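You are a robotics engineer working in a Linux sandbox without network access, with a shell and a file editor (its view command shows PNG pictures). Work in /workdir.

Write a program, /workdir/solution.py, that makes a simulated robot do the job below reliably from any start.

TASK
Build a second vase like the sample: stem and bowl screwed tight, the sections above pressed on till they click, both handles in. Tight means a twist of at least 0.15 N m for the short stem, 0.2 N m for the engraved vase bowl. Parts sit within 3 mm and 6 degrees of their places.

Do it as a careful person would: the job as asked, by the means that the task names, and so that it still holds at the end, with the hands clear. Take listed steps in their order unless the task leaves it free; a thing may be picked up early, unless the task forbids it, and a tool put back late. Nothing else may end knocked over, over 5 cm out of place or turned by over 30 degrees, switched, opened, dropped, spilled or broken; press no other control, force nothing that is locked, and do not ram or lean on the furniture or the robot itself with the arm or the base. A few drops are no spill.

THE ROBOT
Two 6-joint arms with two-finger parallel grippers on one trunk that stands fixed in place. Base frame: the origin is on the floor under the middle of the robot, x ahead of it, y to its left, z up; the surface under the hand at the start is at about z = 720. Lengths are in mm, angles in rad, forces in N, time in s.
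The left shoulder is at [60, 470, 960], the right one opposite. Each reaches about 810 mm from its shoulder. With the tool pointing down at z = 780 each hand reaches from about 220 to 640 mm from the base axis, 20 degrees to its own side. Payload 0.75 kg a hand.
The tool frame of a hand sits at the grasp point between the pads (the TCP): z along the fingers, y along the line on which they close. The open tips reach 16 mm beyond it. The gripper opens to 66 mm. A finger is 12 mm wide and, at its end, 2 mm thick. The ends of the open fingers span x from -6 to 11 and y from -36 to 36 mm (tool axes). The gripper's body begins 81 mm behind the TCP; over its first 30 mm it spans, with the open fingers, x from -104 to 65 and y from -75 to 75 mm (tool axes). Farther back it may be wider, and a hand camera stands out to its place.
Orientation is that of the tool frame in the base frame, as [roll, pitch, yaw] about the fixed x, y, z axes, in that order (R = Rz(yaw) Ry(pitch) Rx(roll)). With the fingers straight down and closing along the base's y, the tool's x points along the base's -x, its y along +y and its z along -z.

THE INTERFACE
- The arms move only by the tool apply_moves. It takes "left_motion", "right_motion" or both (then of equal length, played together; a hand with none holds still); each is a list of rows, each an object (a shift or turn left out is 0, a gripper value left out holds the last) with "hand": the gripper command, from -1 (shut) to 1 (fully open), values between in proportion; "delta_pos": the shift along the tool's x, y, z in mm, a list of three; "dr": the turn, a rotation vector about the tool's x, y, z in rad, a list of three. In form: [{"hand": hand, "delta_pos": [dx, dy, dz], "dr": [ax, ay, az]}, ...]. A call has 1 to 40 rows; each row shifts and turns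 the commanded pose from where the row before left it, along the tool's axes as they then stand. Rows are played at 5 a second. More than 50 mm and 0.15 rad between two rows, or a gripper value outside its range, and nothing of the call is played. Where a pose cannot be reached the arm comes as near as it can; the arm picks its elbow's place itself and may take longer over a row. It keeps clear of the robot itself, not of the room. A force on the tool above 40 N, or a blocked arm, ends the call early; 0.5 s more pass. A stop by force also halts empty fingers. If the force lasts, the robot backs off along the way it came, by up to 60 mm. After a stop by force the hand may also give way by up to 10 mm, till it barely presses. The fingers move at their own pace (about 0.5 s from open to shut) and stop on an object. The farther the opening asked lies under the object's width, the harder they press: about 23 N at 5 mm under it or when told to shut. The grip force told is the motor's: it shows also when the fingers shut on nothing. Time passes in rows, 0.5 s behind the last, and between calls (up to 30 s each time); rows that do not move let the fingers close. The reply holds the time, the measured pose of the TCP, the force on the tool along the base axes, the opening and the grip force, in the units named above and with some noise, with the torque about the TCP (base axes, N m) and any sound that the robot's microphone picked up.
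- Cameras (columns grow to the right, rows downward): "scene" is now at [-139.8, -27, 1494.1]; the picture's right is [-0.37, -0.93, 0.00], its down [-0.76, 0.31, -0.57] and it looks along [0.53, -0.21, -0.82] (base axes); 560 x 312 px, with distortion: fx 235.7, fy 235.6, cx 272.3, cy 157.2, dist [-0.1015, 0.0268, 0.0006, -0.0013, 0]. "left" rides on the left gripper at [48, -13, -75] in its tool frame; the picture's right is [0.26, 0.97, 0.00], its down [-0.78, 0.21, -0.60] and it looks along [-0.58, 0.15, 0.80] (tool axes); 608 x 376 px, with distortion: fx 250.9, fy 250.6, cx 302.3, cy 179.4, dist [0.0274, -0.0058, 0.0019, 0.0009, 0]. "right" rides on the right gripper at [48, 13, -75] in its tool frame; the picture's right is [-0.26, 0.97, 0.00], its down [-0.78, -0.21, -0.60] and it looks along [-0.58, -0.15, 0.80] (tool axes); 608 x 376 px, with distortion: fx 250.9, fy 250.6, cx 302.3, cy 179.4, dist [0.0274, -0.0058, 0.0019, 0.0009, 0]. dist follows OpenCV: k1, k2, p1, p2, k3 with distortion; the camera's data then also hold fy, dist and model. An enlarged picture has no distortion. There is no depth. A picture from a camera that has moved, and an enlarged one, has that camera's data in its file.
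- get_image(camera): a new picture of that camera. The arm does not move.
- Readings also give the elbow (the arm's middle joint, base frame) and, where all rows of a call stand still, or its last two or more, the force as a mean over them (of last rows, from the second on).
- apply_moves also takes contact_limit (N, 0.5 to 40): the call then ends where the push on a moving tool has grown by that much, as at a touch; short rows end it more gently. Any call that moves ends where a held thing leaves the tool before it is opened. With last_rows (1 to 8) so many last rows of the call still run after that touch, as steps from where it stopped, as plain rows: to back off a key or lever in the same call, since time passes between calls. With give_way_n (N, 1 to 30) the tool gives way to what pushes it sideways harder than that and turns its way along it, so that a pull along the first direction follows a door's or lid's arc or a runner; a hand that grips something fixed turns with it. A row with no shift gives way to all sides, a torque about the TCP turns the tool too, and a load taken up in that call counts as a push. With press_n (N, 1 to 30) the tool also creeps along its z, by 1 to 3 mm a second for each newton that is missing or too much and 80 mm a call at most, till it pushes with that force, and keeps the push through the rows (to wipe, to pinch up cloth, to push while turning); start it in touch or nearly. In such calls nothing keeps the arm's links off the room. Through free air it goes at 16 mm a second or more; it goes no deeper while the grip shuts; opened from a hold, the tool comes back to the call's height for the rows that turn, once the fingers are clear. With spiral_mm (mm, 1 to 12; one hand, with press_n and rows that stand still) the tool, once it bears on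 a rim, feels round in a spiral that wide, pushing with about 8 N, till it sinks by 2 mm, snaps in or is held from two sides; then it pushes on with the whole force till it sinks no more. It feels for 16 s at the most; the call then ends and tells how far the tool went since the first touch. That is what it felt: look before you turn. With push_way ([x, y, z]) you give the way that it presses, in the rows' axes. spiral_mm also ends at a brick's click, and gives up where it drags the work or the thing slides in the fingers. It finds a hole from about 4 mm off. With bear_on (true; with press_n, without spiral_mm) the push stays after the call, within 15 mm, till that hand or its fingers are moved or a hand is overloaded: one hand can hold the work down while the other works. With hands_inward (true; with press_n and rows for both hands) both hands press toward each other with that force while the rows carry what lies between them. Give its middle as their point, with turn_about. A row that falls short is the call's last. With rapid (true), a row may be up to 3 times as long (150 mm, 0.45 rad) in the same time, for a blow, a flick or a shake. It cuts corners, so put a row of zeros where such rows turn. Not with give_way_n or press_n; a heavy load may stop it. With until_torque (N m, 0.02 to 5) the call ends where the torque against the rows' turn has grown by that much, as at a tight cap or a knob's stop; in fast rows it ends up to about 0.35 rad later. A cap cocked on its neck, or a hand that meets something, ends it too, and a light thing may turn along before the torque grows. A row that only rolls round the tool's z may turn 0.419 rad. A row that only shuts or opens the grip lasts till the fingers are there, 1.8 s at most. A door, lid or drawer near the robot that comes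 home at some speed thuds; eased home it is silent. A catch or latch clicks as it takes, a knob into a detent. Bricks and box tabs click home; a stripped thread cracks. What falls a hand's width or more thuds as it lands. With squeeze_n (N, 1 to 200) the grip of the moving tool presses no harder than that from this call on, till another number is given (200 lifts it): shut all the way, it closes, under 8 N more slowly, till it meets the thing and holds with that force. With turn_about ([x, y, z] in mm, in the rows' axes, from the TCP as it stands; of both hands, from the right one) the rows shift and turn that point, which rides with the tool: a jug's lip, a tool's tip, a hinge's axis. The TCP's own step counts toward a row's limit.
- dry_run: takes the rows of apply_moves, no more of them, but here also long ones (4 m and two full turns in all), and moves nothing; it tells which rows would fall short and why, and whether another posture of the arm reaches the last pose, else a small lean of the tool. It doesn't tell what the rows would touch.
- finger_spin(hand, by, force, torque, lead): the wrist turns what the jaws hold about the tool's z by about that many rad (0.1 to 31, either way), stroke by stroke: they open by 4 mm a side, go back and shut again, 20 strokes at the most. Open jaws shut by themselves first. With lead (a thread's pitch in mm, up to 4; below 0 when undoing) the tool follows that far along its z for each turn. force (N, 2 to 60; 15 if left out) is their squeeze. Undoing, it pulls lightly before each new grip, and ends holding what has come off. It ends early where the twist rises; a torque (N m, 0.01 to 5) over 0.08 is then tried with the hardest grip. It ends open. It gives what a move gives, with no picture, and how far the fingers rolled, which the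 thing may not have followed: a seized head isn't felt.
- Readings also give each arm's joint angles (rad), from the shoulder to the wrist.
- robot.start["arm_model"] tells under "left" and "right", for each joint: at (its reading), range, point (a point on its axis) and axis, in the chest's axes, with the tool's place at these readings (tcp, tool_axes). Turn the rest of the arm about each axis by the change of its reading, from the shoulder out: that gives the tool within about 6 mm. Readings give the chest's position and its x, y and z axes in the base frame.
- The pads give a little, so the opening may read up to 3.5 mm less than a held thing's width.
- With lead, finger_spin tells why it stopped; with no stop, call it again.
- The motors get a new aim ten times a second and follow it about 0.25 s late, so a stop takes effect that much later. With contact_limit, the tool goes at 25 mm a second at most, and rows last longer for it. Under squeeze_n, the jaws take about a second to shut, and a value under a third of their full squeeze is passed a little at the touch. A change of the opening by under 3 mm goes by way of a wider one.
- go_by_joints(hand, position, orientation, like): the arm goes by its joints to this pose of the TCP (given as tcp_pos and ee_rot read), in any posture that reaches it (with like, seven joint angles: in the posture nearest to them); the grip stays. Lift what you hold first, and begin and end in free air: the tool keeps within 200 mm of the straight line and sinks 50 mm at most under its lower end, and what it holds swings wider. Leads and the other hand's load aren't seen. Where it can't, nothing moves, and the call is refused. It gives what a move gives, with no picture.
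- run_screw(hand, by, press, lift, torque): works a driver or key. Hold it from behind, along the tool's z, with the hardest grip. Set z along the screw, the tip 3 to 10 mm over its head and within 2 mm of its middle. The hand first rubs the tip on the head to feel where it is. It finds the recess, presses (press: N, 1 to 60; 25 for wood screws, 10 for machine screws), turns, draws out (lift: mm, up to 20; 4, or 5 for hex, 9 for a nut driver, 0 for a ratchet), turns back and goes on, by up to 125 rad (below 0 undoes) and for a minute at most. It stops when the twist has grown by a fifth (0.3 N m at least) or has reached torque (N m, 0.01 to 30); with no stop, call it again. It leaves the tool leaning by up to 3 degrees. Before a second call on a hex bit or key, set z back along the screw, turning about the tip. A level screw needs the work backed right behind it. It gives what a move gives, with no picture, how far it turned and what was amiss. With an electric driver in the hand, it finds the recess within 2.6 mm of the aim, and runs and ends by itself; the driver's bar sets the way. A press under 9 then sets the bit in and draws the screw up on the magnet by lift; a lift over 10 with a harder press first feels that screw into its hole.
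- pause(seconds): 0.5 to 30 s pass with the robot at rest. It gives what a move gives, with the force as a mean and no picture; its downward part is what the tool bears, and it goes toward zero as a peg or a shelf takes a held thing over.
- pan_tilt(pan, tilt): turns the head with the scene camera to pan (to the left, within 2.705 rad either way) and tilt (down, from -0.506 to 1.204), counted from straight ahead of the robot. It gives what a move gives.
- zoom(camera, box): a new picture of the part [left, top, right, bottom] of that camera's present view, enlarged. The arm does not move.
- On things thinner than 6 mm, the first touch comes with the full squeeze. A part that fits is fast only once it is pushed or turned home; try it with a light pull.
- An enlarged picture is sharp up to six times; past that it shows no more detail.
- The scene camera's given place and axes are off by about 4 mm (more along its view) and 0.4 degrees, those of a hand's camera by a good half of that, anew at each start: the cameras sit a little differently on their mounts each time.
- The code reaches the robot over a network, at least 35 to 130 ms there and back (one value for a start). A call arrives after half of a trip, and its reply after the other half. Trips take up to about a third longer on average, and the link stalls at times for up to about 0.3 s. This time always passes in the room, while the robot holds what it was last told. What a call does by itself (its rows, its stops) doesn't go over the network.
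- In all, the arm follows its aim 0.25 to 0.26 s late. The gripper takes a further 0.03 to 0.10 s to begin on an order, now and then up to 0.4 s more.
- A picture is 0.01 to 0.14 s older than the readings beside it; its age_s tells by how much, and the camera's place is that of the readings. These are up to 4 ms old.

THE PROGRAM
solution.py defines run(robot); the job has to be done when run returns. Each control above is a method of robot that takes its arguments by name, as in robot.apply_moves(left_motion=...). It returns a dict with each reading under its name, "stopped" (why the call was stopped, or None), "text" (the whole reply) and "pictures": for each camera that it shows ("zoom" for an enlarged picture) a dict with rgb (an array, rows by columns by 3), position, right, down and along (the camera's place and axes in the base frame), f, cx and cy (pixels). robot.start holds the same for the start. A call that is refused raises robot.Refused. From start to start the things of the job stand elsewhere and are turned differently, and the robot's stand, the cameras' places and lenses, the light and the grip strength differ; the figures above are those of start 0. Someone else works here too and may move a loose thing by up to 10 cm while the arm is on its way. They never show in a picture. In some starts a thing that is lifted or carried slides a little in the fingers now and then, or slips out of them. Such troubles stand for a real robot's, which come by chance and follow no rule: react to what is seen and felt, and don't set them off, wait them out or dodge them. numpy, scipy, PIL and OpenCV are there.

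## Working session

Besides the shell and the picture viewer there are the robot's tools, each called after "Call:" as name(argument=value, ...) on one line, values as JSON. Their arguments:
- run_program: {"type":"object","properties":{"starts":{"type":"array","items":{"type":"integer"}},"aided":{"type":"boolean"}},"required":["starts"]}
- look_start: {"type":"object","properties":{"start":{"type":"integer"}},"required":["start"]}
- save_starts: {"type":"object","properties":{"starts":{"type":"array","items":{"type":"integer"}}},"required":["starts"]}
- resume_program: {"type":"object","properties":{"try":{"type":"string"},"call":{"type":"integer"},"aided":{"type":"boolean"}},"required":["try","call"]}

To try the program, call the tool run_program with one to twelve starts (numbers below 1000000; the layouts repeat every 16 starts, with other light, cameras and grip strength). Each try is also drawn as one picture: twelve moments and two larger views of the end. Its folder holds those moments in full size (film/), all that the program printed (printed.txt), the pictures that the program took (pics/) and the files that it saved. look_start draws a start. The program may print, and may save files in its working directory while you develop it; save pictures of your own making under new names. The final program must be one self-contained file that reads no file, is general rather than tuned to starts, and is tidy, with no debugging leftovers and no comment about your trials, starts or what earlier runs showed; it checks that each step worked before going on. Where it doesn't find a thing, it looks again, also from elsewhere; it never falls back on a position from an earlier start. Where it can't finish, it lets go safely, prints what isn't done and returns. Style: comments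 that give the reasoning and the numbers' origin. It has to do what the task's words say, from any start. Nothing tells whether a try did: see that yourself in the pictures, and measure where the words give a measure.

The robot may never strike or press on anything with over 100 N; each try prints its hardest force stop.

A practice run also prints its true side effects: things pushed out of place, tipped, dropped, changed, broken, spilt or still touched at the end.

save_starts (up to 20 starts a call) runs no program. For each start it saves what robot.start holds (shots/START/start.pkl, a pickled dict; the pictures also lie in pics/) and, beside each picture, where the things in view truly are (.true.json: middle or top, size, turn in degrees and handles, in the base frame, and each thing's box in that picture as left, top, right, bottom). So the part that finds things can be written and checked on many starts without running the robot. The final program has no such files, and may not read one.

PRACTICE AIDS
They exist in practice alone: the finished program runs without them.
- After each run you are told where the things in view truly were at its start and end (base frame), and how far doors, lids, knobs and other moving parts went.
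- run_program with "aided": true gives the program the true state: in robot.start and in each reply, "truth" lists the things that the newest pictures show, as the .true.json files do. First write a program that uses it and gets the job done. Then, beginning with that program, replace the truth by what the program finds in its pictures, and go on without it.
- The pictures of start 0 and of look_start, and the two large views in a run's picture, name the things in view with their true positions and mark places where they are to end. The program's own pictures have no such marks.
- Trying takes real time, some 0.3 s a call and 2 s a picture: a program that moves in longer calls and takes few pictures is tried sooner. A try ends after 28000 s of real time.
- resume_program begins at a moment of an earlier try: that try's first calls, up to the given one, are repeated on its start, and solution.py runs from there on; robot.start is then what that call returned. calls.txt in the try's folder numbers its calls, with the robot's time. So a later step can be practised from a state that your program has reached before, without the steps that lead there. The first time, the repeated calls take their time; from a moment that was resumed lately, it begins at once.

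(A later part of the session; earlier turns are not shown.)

```bash
cd /workdir; cat src/h_job.py
```

```text
# ---------------------------------------------------------------- the job

# A thread: its pitch, how far above the seat it catches, the fingertips' height on the part (just over a ledge that
# takes the push) and their gap there, the twist asked, and the push for the last stroke. Only the foot's friction on
# the table holds against the twist, with about 0.016 N m for each newton of push.
Thread = collections.namedtuple('Thread', 'pitch catch tips gap twist push')
THREADS = {'stem': Thread(1.25, 3.9, 23.0, 23.0, 0.15, 19), 'bowl': Thread(1.5, 4.6, 51.2, 52.0, 0.2, 26)}
STROKE = 5.4        # rad; the wrist rolls 3.05 either way


class Job(Planner):
    """The steps of the job. Each can be begun again after a trouble."""

    def __init__(self, robot):
        super().__init__(robot)
        self.site = None            # where the vase is to be built
        self.block_home = None      # where the handles' block stood, if it had to be moved

    # -- taking things and standing them down

    def holder(self, name):
        return next((arm for arm in self.arms.values() if name in self.things and arm.held is self.things[name]), None)

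    def seize(self, name, grasp, source, place=np.eye(4)):
        """Looks at a thing from just above, and brings the open fingers down round it, or round its piece at a place."""
        arm, thing = grasp.arm, self.things[source]
        if arm.held is not None:
            raise Trouble(f'the {arm.hand} hand is not free')
        poses = approach(name, thing.pose @ place, grasp.tool)
        self.go(arm, poses[2], poses[:2], opening=grasp.grip.opening)
        middle = apply(thing.pose @ place, UP * PARTS[name].height / 2)
        if not self.confirm(source, [self.look(arm.hand, middle, PARTS[name].bound + 14)]):
            raise Trouble(f'the {source} is not where it was')
        grip, over, _ = approach(name, thing.pose @ place, grasp.tool)
        if arm.settle(over, (PAD, 0, TIP), 1.0) > 2.5:
            raise Trouble(f'the hand does not come to rest over the {name}')
        arm.lower(arm.tool[2, 3] - grip[2, 3], 10, steer=0.2)

    def take(self, name, grasp):
        self.seize(name, grasp, name)
        self.vacated += self.things[name].posts()
        grasp.arm.close_on(self.things[name], grasp.grip.gap)
        grasp.arm.rise(18)

    def regard(self, arm):
        """Finds anew how the load sits in the fingers: it may have slid, or swung about the line between the pads."""
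        thing, fits = arm.held, [(0.45, arm.held.pose)]     # right fits match by over 0.65, wrong ones by about 0.4
        view = self.look(arm.hand, thing.middle, thing.shape.bound + 14)
        for angle in (0, 0.2, -0.2, 0.4, -0.4, 0.65, -0.65, 0.9, -0.9):
            guess = Thing(thing.pieces, twist(np.r_[0, 0, 0, arm.tool[:3, 1] * angle], apply(arm.tool, [PAD, 0, 10])) @ thing.pose)
            match, motion = track(view, guess.bodies(), guess.middle, 6)
            fits.append((match - 0.05 * abs(angle), motion @ guess.pose))
            if match > 0.65:
                break
        arm.carry(max(fits, key=lambda pair: pair[0])[1])

    def release(self, arm):
        """Takes the load off the joints, opens the fingers and draws them back."""
        arm.press(0)
        arm.let_go(arm.gap + 20)
        arm.back_off()

    def put(self, name, goals):
        """Stands what a hand holds on the table, at the easiest of the goals."""
        arm, thing = self.holder(name), self.things[name]
        cost, goal = self.best_goal(name, arm, inverse(arm.hold), goals)
        if cost == math.inf:
            raise Trouble(f'there is no place for the {name}')
        T = goal @ inverse(arm.hold)
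        self.go(arm, shifted(T, UP * 45), [T])
        self.regard(arm)
        arm.glide(shifted(goal @ inverse(arm.hold), UP * 3), 6)
        arm.touch_down()
        self.release(arm)
        thing.stand(TABLE)

    def move(self, name, goals):
        """Moves a thing to one of the goals. False if neither arm can."""
        self.retrieve(name)
        if self.holder(name) is None:
            grasp = self.plan(name, self.grasps(name, self.things[name].pose, self.posts(name)), goals)
            if grasp.arm is None:
                return False
            self.take(name, grasp)
        self.put(name, goals)
        return True

    def set_aside(self, name, reserved=()):
        if name == 'block' and self.block_home is None:
            self.block_home = self.things[name].pose
        return self.move(name, self.resting_places(name, reserved))

    def make_room(self, name):
        """If no hand gets at a part, sets aside the neighbour that is in the way."""
        if self.holder(name) is not None or self.easiest(name, self.posts(name)) < math.inf:
            return
        place = self.things[name].place
        loose = [other for other in ORDER[1:] + ['block'] if other in self.things and other != name and not self.things[other].fallen]
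        for other in sorted(loose, key=lambda other: norm(self.things[other].place - place))[:3]:
            if self.easiest(name, self.posts(name, other)) < math.inf and self.set_aside(other, [(*place[:2], 75, TABLE + 50)]):
                return
        raise Trouble(f'no hand gets at the {name}')

    def disagreement(self, taker, error, reach):
        """The motion that takes the other hand's idea of a pose to the taker's; `error` is a guess, good to `reach` mm.

        The taker's camera shows the other hand and its load, but hardly how far away they are. That is told by
        where the other camera sees the taker's fingers.
        """
        giver = taker.other
        seen = Thing(giver.held.pieces + [(fingers(giver.gap), inverse(giver.hold))], error @ giver.held.pose)
        ahead = self.look(taker.hand, seen.middle, seen.shape.bound + 14 + reach)
        match, motion = track(ahead, seen.bodies(), seen.middle, reach)
        if match < 0.4:
            raise Trouble(f'the {taker.hand} camera does not show the other hand')
        back, fits = self.look(giver.hand, apply(inverse(motion @ error), taker.tool[:3, 3]), 50 + reach), []
        for depth in range(-reach, reach + 1, 5):
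            guess = shifted(motion @ error, depth * unit(seen.middle - ahead.eye))
            mover, view = Mover(seen.middle, 3, 0.03), copy.copy(back)
            view.pose = guess @ back.pose
            bodies = Thing(seen.pieces, guess @ giver.held.pose).bodies(mover) + [Body(fingers(taker.gap), taker.tool)]
            counts = fit([(ahead, None), (view, mover)], bodies, (3, 2, 1.4, 1))
            fits.append((share(counts) - 0.001 * abs(depth), mover.motion @ guess))
        return max(fits, key=lambda pair: pair[0])[1]

    def hand_over(self, name):
        """Passes a part that one hand holds from the side or the bottom to the other hand, which takes it from its top."""
        giver, grip = self.holder(name), GRIPS[name]
        taker, thing = giver.other, giver.held
        self.regard(giver)
        cost, T, tool = self.meeting(name, giver, giver.hold, giver.gap, *self.onward(name, taker))
        if cost == math.inf:
            raise Trouble(f'the hands cannot meet at the {name}')
        self.park(taker)
        self.go(giver, T)
        self.regard(giver)
        if not taker.travel(taker.reach(thing.pose @ tool @ frame([0, 0, -75])), self.posts(), opening=grip.opening):
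            raise Trouble(f'the {taker.hand} arm finds no way')
        error = np.eye(4)
        for reach, back in ((20, 35), (10, 12), (5, 0)):
            error = self.disagreement(taker, error, reach)
            for _ in range(3):      # friction leaves the hand a millimetre or two off each time
                if norm((error @ thing.pose @ tool @ frame([0, 0, -back]) - taker.tool)[:3, 3]) > 1.5 + back / 6:
                    taker.glide(error @ thing.pose @ tool @ frame([0, 0, -back]), 4)
        thing.pose = error @ thing.pose
        taker.close_on(Thing(thing.pieces, thing.pose), grip.gap)
        self.things[name] = taker.held
        giver.let_go(giver.gap + 20)
        giver.back_off(70)
        self.park(giver)
        self.regard(taker)

    def retrieve(self, name):
        """If a part has fallen over, gets it into a hand in such a way that it can be stood up."""
        if self.holder(name) is None and self.things[name].fallen:
            self.make_room(name)
            self.take(name, self.pickup(name))
        if self.holder(name) is not None and self.holder(name).askew:
            self.hand_over(name)

    def prepare(self):
        """Brings the foot to the building site, and sets aside what the growing vase would hide from the hands."""
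        self.site = self.choose_site()
        for name in ORDER[1:]:
            if self.on_site(name, self.site):
                self.make_room(name)
                self.set_aside(name, self.tower(self.site, 'mouth'))
        if norm(self.site - self.vase.place) > 10:
            self.make_room('foot')
            if not self.move('foot', all_round(frame(self.site))):
                raise Trouble('the foot cannot be brought to its place')
        for count, name in enumerate(ORDER[2:], 2):
            posts, tower = self.posts(*ORDER[:count + 1]), self.tower(self.vase.place, name)
            if self.easiest(name, posts + tower) > self.easiest(name, posts) + 1.5:
                self.set_aside(name, tower)

    def fetch(self, name):
        """Takes a section so that it can be put on the vase; by way of a resting place if it would be awkward."""
        self.retrieve(name)
        arm = self.holder(name)
        if arm is not None:
            if self.best_goal(name, arm, inverse(arm.hold), self.seats(name))[0] < 2 * AWKWARD:
                return
            self.set_aside(name)
        for relay in (True, False):
            self.make_room(name)
            grasp = self.plan(name, self.grasps(name, self.things[name].pose, self.posts(name)), self.seats(name))
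            if grasp.cost < AWKWARD or not (relay and self.set_aside(name)):
                break
        if grasp.arm is None:
            raise Trouble(f'no hand can bring the {name}')
        self.take(name, grasp)

    # -- putting parts on the vase

    def observe(self, arm, joint, first=False):
        """Fits the vase and the part at a joint to pictures from the working hand and, from the side, the other one.

        The part is the hand's load, or else the top section. Both come out as the working hand sees them, so the
        error of its readings drops out. `joint` is a point on the vase. Returns the part's pose.
        """
        vase, P = self.vase, apply(self.vase.pose, joint)
        own, side = self.look(arm.hand, P + 12 * UP, 46), self.look(arm.other.hand, P + 15 * UP, 55)
        axis = apply(vase.pose, UP * joint[2])
        vase.pose = upright(vase.pose, axis)
        load = [] if arm.held is None else arm.held.bodies()
        hand, others = [Body(fingers(arm.gap), arm.tool)] + load, self.scenery('foot')
        side.pose = shifted(side.pose, -drift(side, hand if first else hand + vase.bodies(), hand + vase.bodies() + others, P, 14))
        for view, reach in ((side, 10), (own, 7), (side, 4)) * first:
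            vase.pose = shifted(vase.pose, drift(view, vase.bodies(), vase.bodies() + hand + others, P, reach))
        below = Mover(axis, 3 if first or not load else 0.7, (0.008, 0.008, 0.1 if first else 0.02))
        bodies = vase.bodies(below)
        part = load[0] if load else max(bodies, key=lambda body: body.pose[2, 3])
        part.mover = Mover(apply(arm.tool, [PAD, 0, 10]), 2, 0.04) if load else Mover(part.pose[:3, 3], 3, (0.01, 0.01, 0.1))
        scene = bodies + hand + others
        counts = fit([(own, None), (side, Mover(P, 3, 0.008))], scene, (3.5, 2.5, 1.5, 1, 0.7, 0.5))
        if min(share(counts[:len(bodies)]), share(counts[scene.index(part)])) < 0.5:
            raise Trouble('the pictures do not show the vase and its part where they should be')
        vase.pose = below.motion @ vase.pose
        if load:
            arm.carry(part.mover.motion @ part.pose)
        return part.mover.motion @ part.pose

    def come_over(self, arm, T, then, joint):
        """Takes the hand to the pose T near the vase, and the other one to where it sees a joint and is not in the way."""
        self.go(arm, T, then)
        if not self.watch(arm.other, apply(self.vase.pose, joint) + 15 * UP, arm.reach([T, *then])):
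            raise Trouble(f'the {arm.other.hand} camera gets no view of the vase')

    def insert(self, arm, goal, depth, rest, outward=0.0):
        """Lowers the hand's load to `rest` mm over its goal (a pose on the vase). It engages from `depth` mm up.

        outward: from how far beside the vase the load comes.
        """
        joint = goal[:3, 3] + UP * depth / 2

        def over(height, out=0.0):      # a handle leans outward as far as its socket lets it, away from the mouth
            return self.vase.pose @ goal @ frame([out, 0, height], rot([0, 0.03 * bool(outward), 0])) @ inverse(arm.hold)

        def error():
            return apply(inverse(self.vase.pose @ goal), arm.held.place)

        self.come_over(arm, over(depth + 22, outward), [over(depth + 12), over(0)], joint)
        self.regard(arm)
        arm.glide(over(depth + 12, 0.4 * outward), 6)
        self.observe(arm, joint, first=True)
        within = 0.45 if outward else 0.7       # a peg has 0.45 mm of play a side; chamfers lead a section in from 1.2 mm
        for _ in range(5):
            arm.settle(over(depth + 2.2), arm.hold[:3, 3], 0.8 * within)
            self.observe(arm, joint)
            if norm(error()[:2]) < within and error()[2] > depth + 0.3:
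                self.heard = ''
                return arm.lower(error()[2] - rest, 2.5)
        raise Trouble('the part does not come to rest over its place')

    def attach(self, arm, name, goal, highest):
        """Checks that the load has come down on its goal, and leaves it there as a piece of the vase."""
        try:
            self.observe(arm, goal[:3, 3])
        except Trouble:
            if 'snap' not in self.heard:
                raise
        found = inverse(self.vase.pose @ goal) @ arm.held.pose
        if found[2, 3] > highest or norm(swing(found[:3, 2], UP)) > 0.1:
            raise Trouble(f'the {name} stands {found[2, 3]:.1f} mm over its seat')
        turn = heading(found[:3, 0]) * (name != 'handle')
        self.vase.pieces.append((self.things.pop(name).shape, goal @ frame(UP * found[2, 3] * (name in THREADS), rot(UP * turn))))
        self.release(arm)

    def click(self, arm):
        """Presses the load down harder and harder. Sections snap in at 9 to 12 N; one step more closes the joint."""
        for force in range(6, 24, 3):
            clicked = 'snap' in self.heard
            arm.press(force)
            if clicked:
                return

    def add(self, name):
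        """Puts a section on the vase: the bead lies loose, threads are set on their first turn, the rest is clicked home."""
        if self.piece(name) is not None:
            return
        if name == 'bead' and self.holder(name) is None and norm(self.site - self.vase.place) > 25:
            self.prepare()      # someone has moved the foot
        self.fetch(name)
        arm = self.holder(name)
        goal = inverse(self.vase.pose) @ self.best_goal(name, arm, inverse(arm.hold), self.seats(name))[1]
        depth = max(place[2, 3] + shape.height for shape, place in self.vase.pieces) - SEATS[name]
        if name == 'bead' or name in THREADS:
            rest = THREADS[name].catch if name in THREADS else 0.0
            self.insert(arm, goal, depth, rest - 0.5)
            return self.attach(arm, name, goal, rest + 1.5)
        self.insert(arm, goal, depth, 1.5)
        self.click(arm)
        self.attach(arm, name, goal, 2.0 if 'snap' in self.heard else 0.4)

    def grip_top(self, name, tips, gap, roll, squeeze=FULL):
        """Grips the top section from above with the left hand, the wrist rolled to an angle. Returns its height over its seat."""
        arm, joint, pose = self.left, UP * SEATS[name], self.vase.pose @ self.piece(name)

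        def over(height, turn=roll):
            P = apply(pose, UP * (tips + height))
            towards = heading(P - arm.chain.shoulder)
            if name == 'mouth':     # the pads go between the petals; on their crests they slide off
                turn += wrap(towards - turn - heading(pose[:3, 0]) - math.pi / 8, math.pi / 4)
            return facing(P, towards, 0, turn) @ frame([-PAD, 0, -TIP])

        first = norm(arm.tool[:3, 3] - over(10)[:3, 3]) > 15
        if first:
            arm.let_go(gap + 20)
            self.come_over(arm, over(30), [over(0, roll * part) for part in (1, 0.5, 0, -0.5, -1)], joint)
            arm.glide(over(16))
        else:
            arm.roll(roll - rotvec(over(0, 0)[:3, :3].T @ arm.tool[:3, :3])[2])
        pose = self.observe(arm, joint, first)
        arm.settle(over(7), (PAD, 0, TIP), 0.8)
        arm.lower(arm.tool[2, 3] - over(0)[2, 3], 8)
        height = apply(inverse(self.vase.pose), pose[:3, 3])[2] - SEATS[name]
        self.vase.pose = shifted(self.vase.pose, pose[:3, 3] - apply(self.vase.pose, joint + UP * height))
        arm.close_on(self.vase, gap, squeeze)
        return height

    def leave_top(self, level):
        """Lets go of the vase, which stands on the table at a level, and lifts the fingers off the top section's grip."""
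        self.left.press(0)
        self.left.let_go(self.left.gap + 20)
        self.vase.stand(level)
        self.left.rise(10)

    def screw(self, name):
        """Screws a section down, stroke by stroke, till the wrist feels the twist that the task asks."""
        arm, thread, idle = self.left, THREADS[name], []
        for stroke in range(9):
            height = self.grip_top(name, thread.tips, thread.gap, -STROKE / 2)
            level, last, twists = self.vase.place[2], stroke >= 3, []        # both threads run for just over three turns
            # The wrist's own friction and the running thread show in the reading too.
            wanted = 1.15 * thread.twist + np.clip(np.median(idle or [0.1]), 0.06, 0.14)
            arm.press(thread.push + 3 * min(stroke - 3, 3) if last else 12, 4)
            count = 6 if last else 3
            while len(twists) < count and not (len(twists) > 1 and last and min(twists[-2:]) > wanted - 0.02
                                               and np.mean(twists[-2:]) > wanted):
                arm.orbit(STROKE / count, thread.pitch * STROKE / count / (2 * math.pi))
                twists.append(arm.torque[2])
            idle += twists * (not last)
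            tight = last and np.mean(twists[-2:]) > wanted
            self.leave_top(level)
            height = np.clip(height, 0, thread.catch) - thread.pitch * STROKE / (2 * math.pi)
            self.piece(name)[2, 3] = SEATS[name] + (0 if tight else max(height, 0))
            if tight and height < 1.0:
                return arm.rise(30)
        raise Trouble(f'the {name} does not get tight')

    def lug_error(self):
        """How far the vase is turned from where it is thought to be, by its lugs and handles as the right camera sees them."""
        vase, P = self.vase, apply(self.vase.pose, UP * (SEATS['shoulder'] + 35))
        view = self.look('right', P, 70)
        view.pose = shifted(view.pose, -drift(view, vase.bodies(), vase.bodies(), P, 12))
        fits = []
        for angle in np.arange(-15, 16) * 0.2:
            mover, bodies = Mover(P, 2, (0.01, 0.01, 0.1)), []
            for shape, place in vase.pieces:
                bodies.append(Body(shape, vase.pose @ frame(R=rot(UP * angle)) @ place, mover, shape.fold in (1, 2)))
            fits.append((share(fit([(view, None)], bodies, (3, 1.5, 1))) - 0.01 * abs(angle), angle + mover.x[5]))
        return max(fits)[1]

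    def turn_vase(self, angle):
        """Turns the vase by its mouth; clockwise, so that the foot's friction tightens the threads.

        The grip is light, so that the mouth can tilt in it: a firm one may lever a click joint open.
        """
        arm, grip = self.left, GRIPS['mouth']
        self.grip_top('mouth', grip.height - grip.depth, grip.gap, -angle / 2, squeeze=7)
        level, self.heard = self.vase.place[2], ''
        arm.orbit(angle)
        if 'pop' in self.heard:     # the top has turned alone: its petals are set right, and it is clicked home again
            arm.orbit(-wrap(self.lug_error(), math.pi / 4))
            arm.close_on(self.vase, grip.gap)
            self.click(arm)
        self.leave_top(level)
        arm.rise(20)
        self.vase.pose = self.vase.pose @ frame(R=rot(UP * self.lug_error()))

    def free_socket(self, arm):
        """The free socket that needs the least clockwise turn of the vase to face an arm, and that turn."""
        choices = []
        for socket in self.empty('foot'):
            angle = heading((self.vase.pose @ socket)[:3, 0]) - heading(arm.chain.shoulder - self.vase.place)
            choices.append((socket, (angle + 0.4) % (2 * math.pi) - 0.4))
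        return min(choices, key=lambda choice: choice[1])

    def add_handle(self, count):
        """Stands a handle in a free socket, which is first turned toward the arm that will bring it."""
        if sum(shape is HANDLE for shape, _ in self.vase.pieces) == count:
            return
        if self.holder('handle') is None:
            if 'handle' in self.things:
                self.make_room('handle')
            grasp = self.pickup('handle') if 'handle' in self.things else None
            for _ in range(3):
                socket, angle = self.free_socket(self.right if grasp is None else grasp.arm.other)
                if angle > 0.3:
                    self.turn_vase(min(angle, STROKE - 1))
            if grasp is None:
                self.fetch_handle([(0.0, self.vase.pose @ socket)])
            else:
                self.take('handle', grasp)
        self.retrieve('handle')
        arm = self.holder('handle')
        socket = self.free_socket(arm)[0]
        self.insert(arm, socket, PEG, 0.3, outward=45)
        self.attach(arm, 'handle', socket, 2.0)

    def fetch_handle(self, goals):
        """Takes the handle that is easiest to get at from the block, which is moved first if the hand has no room."""
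        for may_move in (True, False):
            block, choices = self.things['block'], []
            for piece in block.pieces[1:] if self.holder('block') is None else []:
                rest = Thing([other for other in block.pieces if other is not piece], block.pose)
                grasps = self.grasps('handle', block.pose @ piece[1], self.posts('block') + rest.posts())
                choices.append((self.plan('handle', grasps, goals), piece))
            grasp, piece = min(choices, key=lambda choice: choice[0].cost, default=(NO_GRASP, None))
            if grasp.arm is not None:
                return self.draw_handle(grasp, piece)
            if not (may_move and self.set_aside('block')):
                break
        raise Trouble('the hand gets at no handle')

    def draw_handle(self, grasp, piece):
        """Draws a handle out of the block, and checks that the light block does not hang on its peg.

        A peg that leans toward the block's near end locks in its hole under the block's weight. One that leans
        toward the block's middle frees itself as the near end lifts, so the hand leans it that way.
        """
        arm, block, side = grasp.arm, self.things['block'], np.sign(piece[1][0, 3])

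        def leaning(angle):
            return piece[1] @ frame(R=rot([side * angle, 0, 0]))

        self.seize('handle', grasp, 'block', leaning(0.04))
        arm.close_on(Thing([(HANDLE, np.eye(4))], block.pose @ leaning(0.04)), grasp.grip.gap)
        pieces = block.pieces
        block.pieces, self.things['handle'] = [other for other in pieces if other is not piece], arm.held
        for angle in (0.09, 0.13, 0.04):
            arm.rise(PEG + 9, 3)
            view, others = self.look(arm.hand, block.middle, BLOCK.bound + 14), self.scenery('block') + arm.held.bodies(drawn=False)
            stays, hangs = (pin_down([view], Thing(block.pieces, shifted(block.pose, UP * height)), others) for height in (0, PEG + 9))
            if stays > max(hangs, 0.15):
                return
            # Set down again with more lean, the block stands on its far edge, 78 mm from the peg.
            arm.glide(shifted(block.pose @ leaning(angle) @ inverse(arm.hold), UP * 78 * max(angle - 0.07, 0)), 3)
        self.release(arm)
        block.pieces = pieces
        del self.things['handle']
        raise Trouble('the block comes up with the handle')

    def return_block(self):
        home = self.block_home
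        if home is not None:
            goals = [(math.hypot(x, y) / 5, shifted(home, [x, y, 0])) for x in range(-16, 17, 8) for y in range(-16, 17, 8)]
            if not self.move('block', goals):
                raise Trouble('the block cannot be put back')
            self.block_home = None

    def inspect(self):
        """With the hands clear, checks from the head that every piece of the vase shows in its place."""
        for arm in self.arms.values():
            self.park(arm)
        vase = self.vase
        view = self.look('scene', vase.place + UP * 145, 150)
        if not self.confirm('foot', [view]):
            raise Trouble('the vase is not where it was built')

    # -- troubles

    def withdraw(self, arm):
        """Lifts a load off what it is at. A handle at the vase would meet the mouth, so it goes outward once its peg is free."""
        out = (arm.held.place - self.vase.place) * [1, 1, 0] if 'foot' in self.things else None
        if arm.held.shape is HANDLE and out is not None and norm(out) < 65:
            arm.rise(max(TABLE + SEATS['shoulder'] + LUG[2] + 8 - arm.held.place[2], 1))
            arm.retreat((75 - norm(out)) * unit(out))
        else:
            arm.rise(22)

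    def recover(self, keep):
        """Frees the hands from what they were at, and looks at the whole table again.

        keep: loads with which the step goes on without that look. Others are stood down; a handle cannot stand.
        """
        for arm in sorted(self.arms.values(), key=lambda arm: arm.held is not None):
            thing = arm.held
            standing = thing is not None and not arm.askew and thing.place[2] < TABLE + 6
            if standing or thing is None and arm.shut:
                arm.let_go(arm.gap + 20)
            if standing:
                thing.stand(TABLE)
            with contextlib.suppress(Trouble):
                if arm.held is None and arm.clearance(arm.q, self.posts()) < 20:
                    arm.back_off()
                elif arm.held is not None and arm.room(arm.q, self.posts()) < 10:
                    self.withdraw(arm)
        load = next((name for name in self.things if self.holder(name) is not None), None)
        if load is None or load not in (*keep, 'handle') and self.set_aside(load):
            self.review()

    def persist(self, step, *arguments):
        """Does a step; after a trouble it looks again and tries anew, each time a little differently."""
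        for attempt in range(9):
            self.whim = 0.25 * max(attempt - 1, 0)
            try:
                if attempt:
                    self.recover(keep=arguments if attempt % 3 else ())
                return step(*arguments)
            except (Trouble, self.robot.Refused) as trouble:
                print(f'Trouble: {trouble}')
        raise Trouble('it fails again and again')

    def give_up(self):
        """Stands down what the hands still hold and takes them out of the way."""
        for name in list(self.things):
            with contextlib.suppress(Trouble, self.robot.Refused):
                if self.holder(name) is not None:
                    self.set_aside(name)
        for arm in self.arms.values():
            with contextlib.suppress(Trouble, self.robot.Refused):
                self.park(arm)

    def steps(self):
        steps = [('find the kit', self.survey), ('prepare the site', self.prepare)]
        for name in ORDER[1:]:
            steps += [(f'put on the {name}', self.add, name)] + [(f'screw the {name} tight', self.screw, name)] * (name in THREADS)
        return steps + [('put in the first handle', self.add_handle, 1), ('put in the second handle', self.add_handle, 2),
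                        ('put the block back', self.return_block), ('check the vase', self.inspect)]


def run(robot):
    job = Job(robot)
    steps = job.steps()
    for k, (_, *step) in enumerate(steps):
        try:
            job.persist(*step)
        except Trouble:
            job.give_up()
            print('Not done: ' + '; '.join(what for what, *_ in steps[k:]))
            return
    print('The vase is built.')
```

```bash
cd /workdir; cat src/e_arm.py
```

```text
# ---------------------------------------------------------------- arms

JOINTS = [0, 1, 3, 4, 5, 6]     # the third of the seven readings is no joint
OPEN = 66.0
FULL = 200      # the squeeze that stands for no limit
# A joint comes to rest at its command + SAG - PLAY after rising and at + SAG + PLAY after
# falling (rad; friction and gravity, measured with steps in free air). Every move refines both.
SAG = 0.001 * vec(0, 18, 9, -0.5, 0.5, 0)
PLAY = 0.001 * vec(5.5, 12.5, 7.5, 2.5, 2.5, 5.5)
SCATTER = 0.001 * vec(1.3, 1.5, 2.2, 2.5, 3.5, 3.0)     # of that rest, from move to move
STIFFNESS = 1000 * vec(43, 265, 227, 10, 37, 10.4)     # N mm per rad that a joint is held off its command
# Balls (centre in the tool frame, radius) that cover the hand: rail, housing, camera, wrist.
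HAND_BALLS = np.array([(0, y, -106, 33) for y in (-52, -18, 18, 52)] + [
    (-78, 0, -108, 35), (-42, 0, -122, 25), (51, 0, -79, 25), (0, 0, -152, 35), (0, 0, -200, 42)], float)
# The same for one finger, with y counted outward from its pad.
FINGER_BALLS = np.array([(3.5, 1, 11, 7), (2, 4, -1, 10), (-6, 9, -14, 10), (8, 9, -14, 10), (-9, 13, -30, 13), (9, 13, -30, 13),
                         (-9, 17, -54, 18), (17, 17, -52, 18)], float)
PAD, TIP = 3.5, 16.0            # the middle of the pads (tool x) and their tips (tool z)
SWEEP = vec(550, 550, 450, 200, 200, 110)       # how far each joint moves the hand, in mm per rad


class Trouble(Exception):
    """A step that went wrong."""


class Chain:
    """The kinematics of one arm, from the robot's own model."""

    def __init__(self, start, hand):
        model = start['arm_model'][hand]
        chest = frame(start['chest position'], Rotation.from_matrix(np.transpose(start['chest axes'])).as_matrix())
        self.at, self.range = np.array(model['at'])[JOINTS], np.array(model['range'])[JOINTS]
        self.points = apply(chest, np.array(model['point'])[JOINTS])
        self.axes = unit(np.array(model['axis'])[JOINTS] @ chest[:3, :3].T)
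        self.tool = chest @ frame(model['tcp'], Rotation.from_matrix(np.transpose(model['tool_axes'])).as_matrix())
        self.shoulder = self.points[1]
        self.upper, self.fore = norm(self.points[2] - self.points[1]), norm(self.points[4] - self.points[2])
        self.wrist = norm(self.tool[:3, 3] - self.points[4])

    def links(self, q):
        """The tool's pose and each joint's point and axis, for one posture or a stack of them."""
        q = np.asarray(q)
        turns = Rotation.from_rotvec(((q - self.at)[..., None] * self.axes).reshape(-1, 3)).as_matrix().reshape(*q.shape, 3, 3)
        R, t = np.broadcast_to(np.eye(3), q.shape[:-1] + (3, 3)), np.zeros(q.shape[:-1] + (3,))
        points, axes = np.empty(q.shape + (3,)), np.empty(q.shape + (3,))
        for i in range(6):
            points[..., i, :], axes[..., i, :] = R @ self.points[i] + t, R @ self.axes[i]
            R = R @ turns[..., i, :, :]
            t = points[..., i, :] - R @ self.points[i]
        T = np.zeros(q.shape[:-1] + (4, 4))
        T[..., :3, :3], T[..., :3, 3], T[..., 3, 3] = R, t, 1
        return T @ self.tool, points, axes

    def pose(self, q):
        return self.links(q)[0]

    def jacobian(self, q, point=None):
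        T, points, axes = self.links(q)
        arms = (T[..., None, :3, 3] if point is None else point) - points
        return T, np.swapaxes(np.concatenate([np.cross(axes, arms), axes], -1), -1, -2)

    def solve(self, poses, guesses):
        """The postures for a stack of poses, by Newton's method; NaN where it fails."""
        q, scale = np.array(guesses, float), vec(1, 1, 1, 200, 200, 200)
        busy = np.flatnonzero(np.isfinite(q).all(1))
        for _ in range(16):
            if len(busy) == 0:
                break
            now, J = self.jacobian(q[busy])
            error, J = difference(poses[busy], now) * scale, J * scale[:, None]
            step = np.linalg.solve(J.swapaxes(1, 2) @ J + 1e-3 * np.eye(6), J.swapaxes(1, 2) @ error[..., None])[..., 0]
            q[busy] += step * 0.5 / np.maximum(np.abs(step).max(1, keepdims=True), 0.5)
            busy = busy[np.abs(error).max(1) > 0.1]
        q[busy] = np.nan
        return q

    def guess(self, poses):
        """Elbow-up postures near a stack of poses; NaN beyond the arm's length."""
        wrist = poses[:, :3, 3] - self.wrist * poses[:, :3, 2] - self.shoulder
        stretch = np.linalg.norm(wrist, axis=1) / (self.upper + self.fore)
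        half = np.arccos(np.minimum(stretch, 1))
        slope = np.arctan2(np.hypot(wrist[:, 0], wrist[:, 1]), wrist[:, 2])
        crank = 0.197       # the elbow sits 60 mm ahead of the 300 mm upper arm
        q = np.c_[heading(wrist), slope - half - crank, 2 * half + crank, np.zeros((len(poses), 3))]
        hand = self.axes[0][2] * vec(1, 0, 0, 1, 0, 1) + vec(0, 1, 1, 0, 1, 0)      # the left arm is the right one's mirror image
        q[:, 3:] = Rotation.from_matrix(self.pose(q * hand)[:, :3, :3].swapaxes(1, 2) @ poses[:, :3, :3]).as_euler('ZYZ')
        return np.where(stretch[:, None] < 0.997, q * hand, np.nan)


def distance(balls, posts):
    """From each ball (centre, radius) to the nearest of the posts (x, y, radius, top); below 0 inside."""
    posts = np.reshape(posts, (-1, 4))
    side = np.hypot(balls[..., 0:1] - posts[:, 0], balls[..., 1:2] - posts[:, 1]) - posts[:, 2]
    above = balls[..., 2:3] - posts[:, 3]
    return np.where((side > 0) & (above > 0), np.hypot(side, above), np.maximum(side, above)).min(-1) - balls[..., 3]


def between_balls(first, second):
    """The least distance between two sets of balls, or between two stacks of sets."""
    first, second = first[..., :, None, :], second[..., None, :, :]
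    return (np.linalg.norm(first[..., :3] - second[..., :3], axis=-1) - first[..., 3] - second[..., 3]).min((-1, -2))


def hand_balls(gap):
    return np.vstack([(FINGER_BALLS + [0, gap / 2, 0, 0]) * [1, side, 1, 1] for side in (1, -1)] + [HAND_BALLS])


def paced(path, step):
    """Postures along a path (its start left out) that are about `step` mm apart, and closer at both ends."""
    run = np.r_[0, np.cumsum(np.abs(np.diff(path, axis=0)) @ SWEEP)]
    part = np.linspace(0, 1, int(0.7 * run[-1] / step) + 4)[1:]
    eased = run[-1] * (0.5 * part + 0.5 * np.sin(part * math.pi / 2) ** 2)
    return np.transpose([np.interp(eased, run, joint) for joint in np.transpose(path)])


class Arm:
    """One arm: its calibration, and moves that allow for its soft, sticky joints."""

    def __init__(self, cell, hand):
        self.cell, self.hand = cell, hand
        start = cell.robot.start
        self.chain = Chain(start, hand)
        self.offsets, self.base = np.zeros(6), np.zeros(3)      # true = read + offsets, then shifted by base
        self.sightings = []
        self.friction = np.c_[SAG, PLAY]
        self.doubt = np.array([np.diag([sag, 0.2 * play]) ** 2 for sag, play in zip(0.001 + 0.25 * np.abs(SAG), PLAY)])
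        self.held, self.hold, self.width = None, None, 0.0      # the Thing in the fingers, its pose in the tool frame, the gap
        self.way = None                                         # in which the big joints last went while settling
        self.take(start)
        self.aim, self.command = self.q.copy(), self.chain.pose(self.q)
        self.mount = self.first_mount = inverse(self.command) @ View(start['pictures'][hand]).pose

    def take(self, reply):
        def value(name):
            return reply[f'{self.hand}_{name}']
        read = frame(value('tcp_pos'), Rotation.from_euler('xyz', value('ee_rot')).as_matrix())
        # Joints are read in steps of 0.1 degree, the TCP to 0.1 mm: together they tell more than either.
        q = np.array(value('joint angles'))[JOINTS]
        T, J = self.chain.jacobian(q)
        weight = vec(0.15, 0.15, 0.15, 0.002, 0.002, 0.002) ** -2.0
        self.q = q + np.linalg.solve(J.T @ (J * weight[:, None]) + np.eye(6) / 0.0006 ** 2, J.T @ (weight * difference(read, T)))
        self.gap, self.shut, self.torque = value('finger_gap'), value('grasp_force') > 3, np.array(value('ft_torque'))
        if self.held is not None:
            self.held.pose = self.tool @ self.hold

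    # -- where the tool truly is

    def tool_at(self, q):
        return frame(self.base) @ self.chain.pose(np.asarray(q) + self.offsets)

    @property
    def tool(self):
        return self.tool_at(self.q)

    def postures(self, poses, near=None, loosely=False):
        """The joint readings that put the tool truly at the poses; NaN if out of reach or near a singular posture.

        Plans keep a reserve, which the corrections on the spot (loosely) may use up.
        """
        stack = frame(-self.base) @ np.reshape(poses, (-1, 4, 4))
        q = self.chain.solve(stack, self.chain.guess(stack) if near is None else [near + self.offsets] * len(stack)) - self.offsets
        reserve, sideways = (0.04, 3.1) if loosely else (0.14, 1.6)
        low = np.maximum(self.chain.range[:, 0], [-3.1, -3.1, 0.22 + reserve, -sideways, 0.16, -3.1]) + reserve
        high = np.minimum(self.chain.range[:, 1], [3.1, 3.1, 2.7, sideways, 3.1, 3.1]) - reserve
        return np.where(((q > low) & (q < high)).all(1, keepdims=True), q, np.nan).reshape(*np.shape(poses)[:-2], 6)

    def reach(self, poses, near=None):
        """The postures for poses that the arm is about to take."""
        q = self.postures(poses, near, loosely=True)
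        if np.isnan(q).any():
            raise Trouble(f'the {self.hand} arm cannot reach its place')
        return q

    def learn(self):
        """Fits joint offsets, base and mount to the sightings: (posture, the hand camera's true pose, its covariance)."""
        prior = np.diag(vec(0.02, 0.02, 0.03, 0.06, 0.06, 0.08, 6, 6, 4, 0.5, 0.5, 0.4, 0.003, 0.003, 0.003) ** -2.0)
        x = np.r_[self.offsets, self.base, difference(self.mount, self.first_mount)]
        for _ in range(4):
            normal, right = prior.copy(), -prior @ x
            for q, seen, cov in self.sightings:
                tool = self.chain.pose(q + x[:6])
                expected = tool @ twist(x[9:], self.first_mount[:3, 3]) @ self.first_mount
                J = np.c_[self.chain.jacobian(q + x[:6], expected[:3, 3])[1], np.eye(6)[:, :3], np.kron(np.eye(2), tool[:3, :3])]
                error = difference(seen, shifted(expected, x[6:9]))
                weight = np.linalg.inv(2 * cov + spread(0.7, 0.002))
                weight /= max(1.0, error @ weight @ error / 20) if len(self.sightings) > 2 else 1.0
                normal += J.T @ weight @ J
                right += J.T @ weight @ error
            x = x + np.linalg.solve(normal, right)
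        self.offsets, self.base = x[:6], x[6:9]
        self.mount = twist(x[9:], self.first_mount[:3, 3]) @ self.first_mount

    # -- keeping clear

    def cover(self, gap=None):
        """Balls in the tool frame that cover the fingers, the hand and what it holds."""
        load = [] if self.held is None else [placed(shape.balls, self.hold @ place) for shape, place in self.held.pieces]
        return np.vstack([hand_balls(self.gap if gap is None else gap), *load])

    def balls(self, q, gap=None):
        """The same in the base frame (..., n, centre and radius), with those of the forearm."""
        T, points, _ = self.chain.links(np.asarray(q) + self.offsets)
        part = vec(0.2, 0.36, 0.55, 0.78, 1.0)[:, None]
        centres = points[..., 4:5, :] * (1 - part) + points[..., 2:3, :] * part
        forearm = np.concatenate([centres, np.broadcast_to(vec(52, 50, 35, 35, 50)[:, None], centres.shape[:-1] + (1,))], -1)
        return np.concatenate([placed(self.cover(gap), T), forearm], -2) + [*self.base, 0]

    def room(self, q, posts, gap=None, low=False):
        """The least distance to the posts and to the cell's floor; if `low`, only the hand's body keeps off the table."""
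        balls = self.balls(q, gap)
        bottoms, first = balls[..., 2] - balls[..., 3], 2 * len(FINGER_BALLS)
        height = bottoms[..., first:first + len(HAND_BALLS)] - TABLE - 6 if low else bottoms - self.cell.floor
        return np.minimum(distance(balls, posts).min(-1), height.min(-1))

    def apart(self, q, others):
        """The least distance to the other arm in its postures, less 15 mm for the doubt in both."""
        return between_balls(self.balls(q), self.other.balls(others, OPEN).reshape(-1, 4)) - 15

    def clearance(self, q, posts):
        return np.minimum(self.room(q, posts), self.apart(q, self.other.q))

    @property
    def other(self):
        return self.cell.arms['left' if self.hand == 'right' else 'right']

    def between(self, a, b, step=12.0):
        """Postures from a (left out) to b, straight in the joints and about `step` mm apart."""
        sweep = np.abs(b - a) @ SWEEP
        count = int(0.7 * sweep / step) + 1
        return a + (b - a) * (np.arange(1, count + 1) / count)[:, None]

    def route(self, goal, posts):
        """Postures that lead to the goal, well clear of everything; None if there is no way."""
        ends = self.clearance(np.array([self.q, goal]), posts)

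        def free(a, b, margin):
            path = self.between(a, b, 20.0)
            # Near its two ends a route may be as close to things as those ends are.
            away = [np.abs(path - end) @ SWEEP for end in (self.q, goal)]
            need = np.minimum(margin, np.minimum(ends[0] - 2 + 0.12 * away[0], ends[1] - 2 + 0.12 * away[1]))
            return (self.clearance(path, posts) > need).all()

        random = np.random.default_rng(0)
        for margin in (35.0, 22.0):
            if free(self.q, goal, margin):
                return [goal]
            vias = []
            for _ in range(260):
                # Vias lie round the direct way, mostly raised or drawn in toward the shoulder.
                via = self.q + (goal - self.q) * np.clip(random.uniform(-0.3, 1.3) + random.normal(0, 0.3, 6), 0, 1)
                via += random.uniform(0, 1) * (vec(0, -0.5, 0.3, 0, 0.1, 0) + random.normal(0, 1, 6) * vec(0.2, 0.3, 0.4, 0, 0.3, 0.3))
                if (via > self.chain.range[:, 0] + 0.1).all() and (via < self.chain.range[:, 1] - 0.1).all() \
                        and via[4] > 0.3 and 0.4 < via[2] < 2.6 and self.tool_at(via)[2, 2] < -0.6:
                    vias.append(via)
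            vias.sort(key=lambda v: norm(v - self.q) + norm(v - goal))
            first, last = [], []
            for via in vias:
                if self.clearance(via, posts) < margin:
                    continue
                leaves, arrives = free(self.q, via, margin), free(via, goal, margin)
                if leaves and arrives:
                    return [via, goal]
                if leaves or arrives:
                    (first if leaves else last).append(via)
            for a, b in sorted(((a, b) for a in first[:14] for b in last[:14]), key=lambda pair: norm(pair[0] - pair[1])):
                if free(a, b, margin):
                    return [a, b, goal]
        return None

    def skim(self, goal, posts):
        """Postures that carry the load to the goal low over the table, as one carries what may slip; None if there are none."""
        poses = self.tool_at(np.vstack([self.q, self.between(self.q, goal, 8.0)]))      # they give the hand's turn
        (start, end), posts = poses[[0, -1], :3, 3], np.array(posts)
        part, ends = np.linspace(0, 1, len(poses))[:, None], distance(self.balls([self.q, goal]), posts).min(-1)
        choices = []
        for bulge in (0, 40, -40, 80, -80):
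            line = start + (end - start) * part + bulge * unit(np.cross(UP, end - start)) * np.sin(math.pi * part)
            if bulge and not self.cell.among_kit(line[len(line) // 2]):
                continue
            poses[:, :3, 3] = line
            balls, run = placed(self.cover(), poses), np.r_[0, np.cumsum(np.linalg.norm(np.diff(line[:, :2], axis=0), axis=1))]
            margin = np.clip(np.minimum(ends[0] + 0.3 * run, ends[1] + 0.3 * (run[-1] - run)) - 1, 2, 16)
            # Each ball passes over the posts that it comes near, and keeps off the table as it does at the ends.
            side = np.maximum(np.hypot(balls[..., 0:1] - posts[:, 0], balls[..., 1:2] - posts[:, 1]) - posts[:, 2], 0)
            over = (balls[..., 3:] + margin[:, None, None]) ** 2 - side ** 2
            needed = np.where(over > 0, posts[:, 3] + np.sqrt(np.abs(over)), 0).max(-1)
            needed = np.maximum(needed, np.minimum(balls[[0, -1], :, 2].min(0), TABLE + 40 + balls[0, :, 3]))
            heights = line[:, 2] + (needed - balls[..., 2]).max(1)
            heights[[0, -1]] = np.maximum(heights[[0, -1]], line[[0, -1], 2])
            poses[:, 2, 3] = (heights - 1.5 * np.abs(run[:, None] - run)).max(1)        # no steeper than 3 in 2
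            path = np.vstack([self.q, self.postures(poses, loosely=True), goal])
            steps = np.abs(np.diff(path, axis=0))
            if (steps[:, 3:] < 0.5).all() and (distance(self.balls(path[1:-1]), posts).min(-1) > margin - 2).all() \
                    and self.apart(path, self.other.q).min() > min(self.apart([self.q, goal], self.other.q).min() - 5, 15):
                choices.append((steps @ SWEEP @ (self.tool_at(path[1:])[:, 2, 3] - TABLE), path))
        return min(choices, key=lambda choice: choice[0])[1] if choices else None

    # -- moving

    def play(self, poses, opening=None, **options):
        """Plays commanded poses as rows. The robot rounds rows to 0.1 mm and 0.01 degree, so they are rounded here."""
        rows = []
        for k, T in enumerate(poses):
            D = inverse(self.command) @ T
            shift, turn = D[:3, 3].round(1), np.radians(np.degrees(rotvec(D[:3, :3])).round(2))
            self.command = self.command @ frame(shift, rot(turn))
            rows.append({'delta_pos': shift.tolist(), 'dr': turn.tolist()})
            if (len(poses) - 1 - k) % 4 == 0:
                aim = self.chain.solve(self.command[None], [self.aim])[0]
                self.aim = np.where(np.isnan(aim), self.aim, aim)
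        if opening is not None:
            rows[0]['hand'] = float(np.clip(2 * opening / OPEN - 1, -1, 1))
        for i in range(0, len(rows), 40):
            reply = self.cell.call('apply_moves', **{self.hand + '_motion': rows[i:i + 40]}, **options)
            lost = self.held is not None and (self.gap < 0.6 * self.width or 'left the tool' in reply['text'])
            if lost:
                self.cell.miss(self.held)
                self.held = None
            if reply['stopped'] or 'short by' in reply['text']:
                self.resync()
                raise Trouble(f"the {self.hand} arm stopped: {reply['stopped'] or 'out of reach'}")
            if lost:
                raise Trouble(f'the {self.hand} hand lost its load')

    def shift(self, by, step=2.0):
        """Shifts the tool without turning the command: such rows scatter by 0.3 mm, rows that turn by 1 mm."""
        joints = np.linalg.solve(self.chain.jacobian(self.q + self.offsets)[1], np.r_[by, 0, 0, 0])
        by, count = self.chain.jacobian(self.q)[1][:3] @ joints, int(norm(by) / step) + 1
        self.play([shifted(self.command, by * k / count) for k in range(1, count + 1)])

    def send(self, aims, **options):
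        """Plays commanded postures, split where a row would be too long."""
        poses, self.way = [self.command], None
        for before, aim in zip([self.aim] + list(aims), aims):
            D = inverse(poses[-1]) @ self.chain.pose(aim)
            count = int(max(norm(D[:3, 3]) / 42, norm(rotvec(D[:3, :3])) / 0.135)) + 1
            poses += list(self.chain.pose(before + (aim - before) * (np.arange(1, count + 1) / count)[:, None]))
        self.play(poses[1:], **options)

    def follow(self, path, **options):
        """Takes the joints along a path of readings; each command leads its joint by the friction."""
        path = np.vstack([self.q, path])
        sag, play = self.friction.T
        slack, aims, run = np.clip(self.q - self.aim, sag - play, sag + play), [], np.zeros(6)
        for before, q in zip(path, path[1:]):
            way = np.sign(q - before) * (np.abs(q - before) > 1e-4)
            run = np.where(way * run < 0, 0, run) + way * np.abs(q - before)
            wanted = np.where(way != 0, sag - way * play, slack)
            if np.abs(wanted - slack).max() > 0.008:    # take up the play first, so that all joints start together
                aims.append(before - wanted)
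            slack = wanted
            aims.append(q - slack)
        self.send(aims + aims[-1:], **options)
        self.note_friction(run, norm((path[-1] - path[0])[1:3]))

    def note_friction(self, run, distance):
        """A Kalman step for sag and play of each joint that has just run one way."""
        self.doubt[:, 0, 0] += (0.6 * SAG * distance) ** 2 + 0.0004 ** 2
        for joint in np.flatnonzero(np.abs(run) > 0.005):
            row, doubt = vec(1, -np.sign(run[joint])), self.doubt[joint]
            gain = doubt @ row / (row @ doubt @ row + SCATTER[joint] ** 2)
            surprise = self.q[joint] - self.aim[joint] - row @ self.friction[joint]
            self.friction[joint] += gain * np.clip(surprise, -0.012, 0.012)
            self.doubt[joint] -= np.outer(gain, row @ doubt)

    def resync(self):
        """Sets the command anew where the arm stands: no reading tells it after a call that ended early."""
        T = self.chain.pose(self.q - self.friction[:, 0])
        position, angles = T[:3, 3].round(1), Rotation.from_matrix(T[:3, :3]).as_euler('xyz').round(3)
        self.command = frame(position, Rotation.from_euler('xyz', angles).as_matrix())
        self.aim, self.way = self.q - self.friction[:, 0], None
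        with contextlib.suppress(self.cell.robot.Refused):
            self.cell.call('go_by_joints', hand=self.hand, position=position.tolist(), orientation=angles.tolist(),
                           like=np.insert(self.q, 2, 0).tolist())

    def travel(self, goal, posts, **options):
        """Goes round the posts to a posture. False if there is no way."""
        loaded = self.held is not None
        path = self.skim(goal, posts) if loaded and not self.cell.missing else None
        if path is not None:
            self.follow(paced(path, 18), **options)
            return True
        if loaded and self.room(self.q, posts) < 0:
            self.rise(30)
        route = self.route(goal, posts)
        if route is not None:
            self.follow(np.vstack([paced(leg, 22 if loaded else 34) for leg in zip([self.q] + route, route)]), **options)
        return route is not None

    def line(self, T, step):
        """Poses that lead straight to the pose T, about `step` mm apart."""
        start = self.tool
        way = difference(T, start)
        count = int(max(norm(way[:3]), 150 * norm(way[3:])) / step) + 1
        return [twist(way * k / count, start[:3, 3]) @ start for k in range(1, count + 1)]

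    def glide(self, T, step=8.0):
        self.follow(self.reach(self.line(T, step), self.q))

    def retreat(self, by, step=8.0):
        """Shifts the tool away from something, as far as the arm reaches."""
        path = self.postures(self.line(shifted(self.tool, by), step), self.q, loosely=True)
        path = list(itertools.takewhile(lambda q: np.isfinite(q[0]), path))
        if path:
            self.follow(path)

    def rise(self, by, step=8.0):
        self.retreat(UP * by, step)

    def back_off(self, by=55):
        self.retreat(-by * self.tool[:3, 2])

    def settle(self, T, point=(0, 0, 0), within=0.6):
        """Brings a point of the tool (tool frame) over its place at the pose T, ready to go on straight down.

        The joints come in slowly from the side on which they will go on, so that no play is left to take up.
        Returns how far beside its place the point is.
        """
        q, goal = self.reach(T, self.q), apply(T, point)
        J = self.chain.jacobian(q + self.offsets)[1]
        joints = np.linalg.inv(J)[:3, :3]       # of the three big joints, per mm of shift
        way = np.sign(joints @ -UP) * [0, 1, 1] + [1, 0, 0]
        for size in (1.0, 1.5, 2.1, 2.1, None):     # a longer run-up leaves more room to steer
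            if self.way is not None and self.creep(goal, point, within, joints) or size is None:
                return norm((goal - apply(self.tool, point))[:2])
            lead = way * vec(0.005, 0.007 * size, 0.014 * size)
            lead -= joints @ UP * max(5 * size + np.linalg.solve(joints, lead)[2], 0)       # it ends 5 mm high at least
            lead = np.r_[lead, np.linalg.solve(J[3:, 3:], -J[3:, :3] @ lead)]
            self.follow([q - (1 + k / 5 / size) * lead for k in range(5, -1, -1)])
            self.way = way.copy()

    def creep(self, goal, point, within, joints):
        """Takes the point to the goal in small steps, give or take 2 mm of height. False if the arm has to back up.

        Each step slips by about 0.5 mm more or less than told. Shoulder and elbow only go on the way they came,
        which costs height; the first joint may turn back through its play.
        """
        for _ in range(10):
            error = goal - apply(self.tool, point)
            if error[2] > 1.2:
                return False
            if norm(error[:2]) < within and error[2] > -2.5:
                return True
            part = 0.8 if norm(error) < 4 else 0.55
            aside = part * error * [1, 1, 0]
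            sink = max(*(-(joints @ aside) / (joints @ -UP))[1:], -part * error[2] - 1.2 * (part == 0.8))
            if sink + error[2] > 1.2 or norm(aside) > 6:
                return False
            turn = (joints @ aside)[0]
            if turn * self.way[0] < -0.0005:
                self.way[0] *= -1
                aside += np.linalg.solve(joints, vec(self.way[0] * 1.7 * self.friction[0, 1], 0, 0))
            self.shift(aside - UP * sink, 1.0)
        return False

    def lower(self, by, stride, steer=0.0):
        """Shifts straight down from a settled pose, `stride` mm to a call, and checks that nothing is in the way.

        steer: the slope with which it may make up for a sideways drift.
        """
        start, told = self.tool[:3, 3], 0.0
        rest = 0.4 * self.chain.jacobian(self.q)[1][:3, 0] * (self.q - self.aim)[0]     # eased, the first joint won't slip on
        for _ in range(int(by / stride) + 4):
            gone = start - self.tool[:3, 3]
            step, aside = min(stride, 0.9 * (by - gone[2])), 0.8 * gone * [1, 1, 0]
            if step < 0.55:
                return
            self.shift(unit(aside) * min(norm(aside), steer * step) - UP * step + rest * (told == 0), max(stride / 4, 1.0))
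            told += step
            sunk = start[2] - self.tool[2, 3]       # it lags by up to 3 mm in free air; each mm more takes about 2 N
            if told - sunk > 3.5 + 0.08 * told:
                if by - sunk > 2:
                    raise Trouble(f'something is in the way of the {self.hand} hand')
                return

    def touch_down(self):
        """Shifts down till the hand lags 3 mm behind, which takes about 6 N: its load stands."""
        start = self.tool[2, 3]
        for k in range(1, 8):
            self.shift(-UP * 2.5)
            if 2.5 * k - (start - self.tool[2, 3]) > 3:
                return
        raise Trouble(f'the {self.hand} hand does not meet the table')

    def close_on(self, thing, width, squeeze=FULL):
        """Shuts the fingers on a thing and checks that they stopped at its width."""
        self.play([self.command] * (4 if squeeze == FULL else 9), 0, squeeze_n=squeeze)
        if not 0.6 * width < self.gap < width + 4.5:
            raise Trouble(f'the fingers stopped at {self.gap:.0f} mm instead of {width:.0f}')
        self.held, self.width = thing, self.gap
        self.carry(thing.pose)

    def carry(self, pose):
        """Notes the pose at which the load is now."""
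        self.held.pose, self.hold = pose, inverse(self.tool) @ pose

    @property
    def askew(self):
        """Whether the load is held so far from its top that it cannot be stood on the table."""
        return self.hold[2, 2] > -0.45

    def let_go(self, opening):
        self.held = None
        self.play([self.command] * 4, min(opening, OPEN))

    def press(self, force, rows=2):
        """Presses down with what the hand holds, by commanding the soft joints beyond where they stand.

        Friction swallows about 5 N of the force.
        """
        J = self.chain.jacobian(self.q + self.offsets, self.held.place - self.base)[1]
        aim = self.q - self.friction[:, 0] - J[2] * force / STIFFNESS
        self.send([self.aim + (aim - self.aim) * min(k / rows, 1) for k in range(1, rows + 2)])

    def roll(self, angle):
        count = int(abs(angle) / 0.4) + 1
        self.play([self.command @ frame(R=rot([0, 0, angle * k / count])) for k in range(1, count + 1)])

    def orbit(self, angle, sink=0.0):
        """Turns the hand about the line between the middles of its pads, while it sinks by so many mm."""
        count = int(abs(angle) / 0.14) + 1
        self.play([shifted(self.command @ twist(vec(0, 0, 0, 0, 0, angle * k / count), vec(PAD, 0, 0)), -UP * sink * k / count)
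                   for k in range(1, count + 1)])
```

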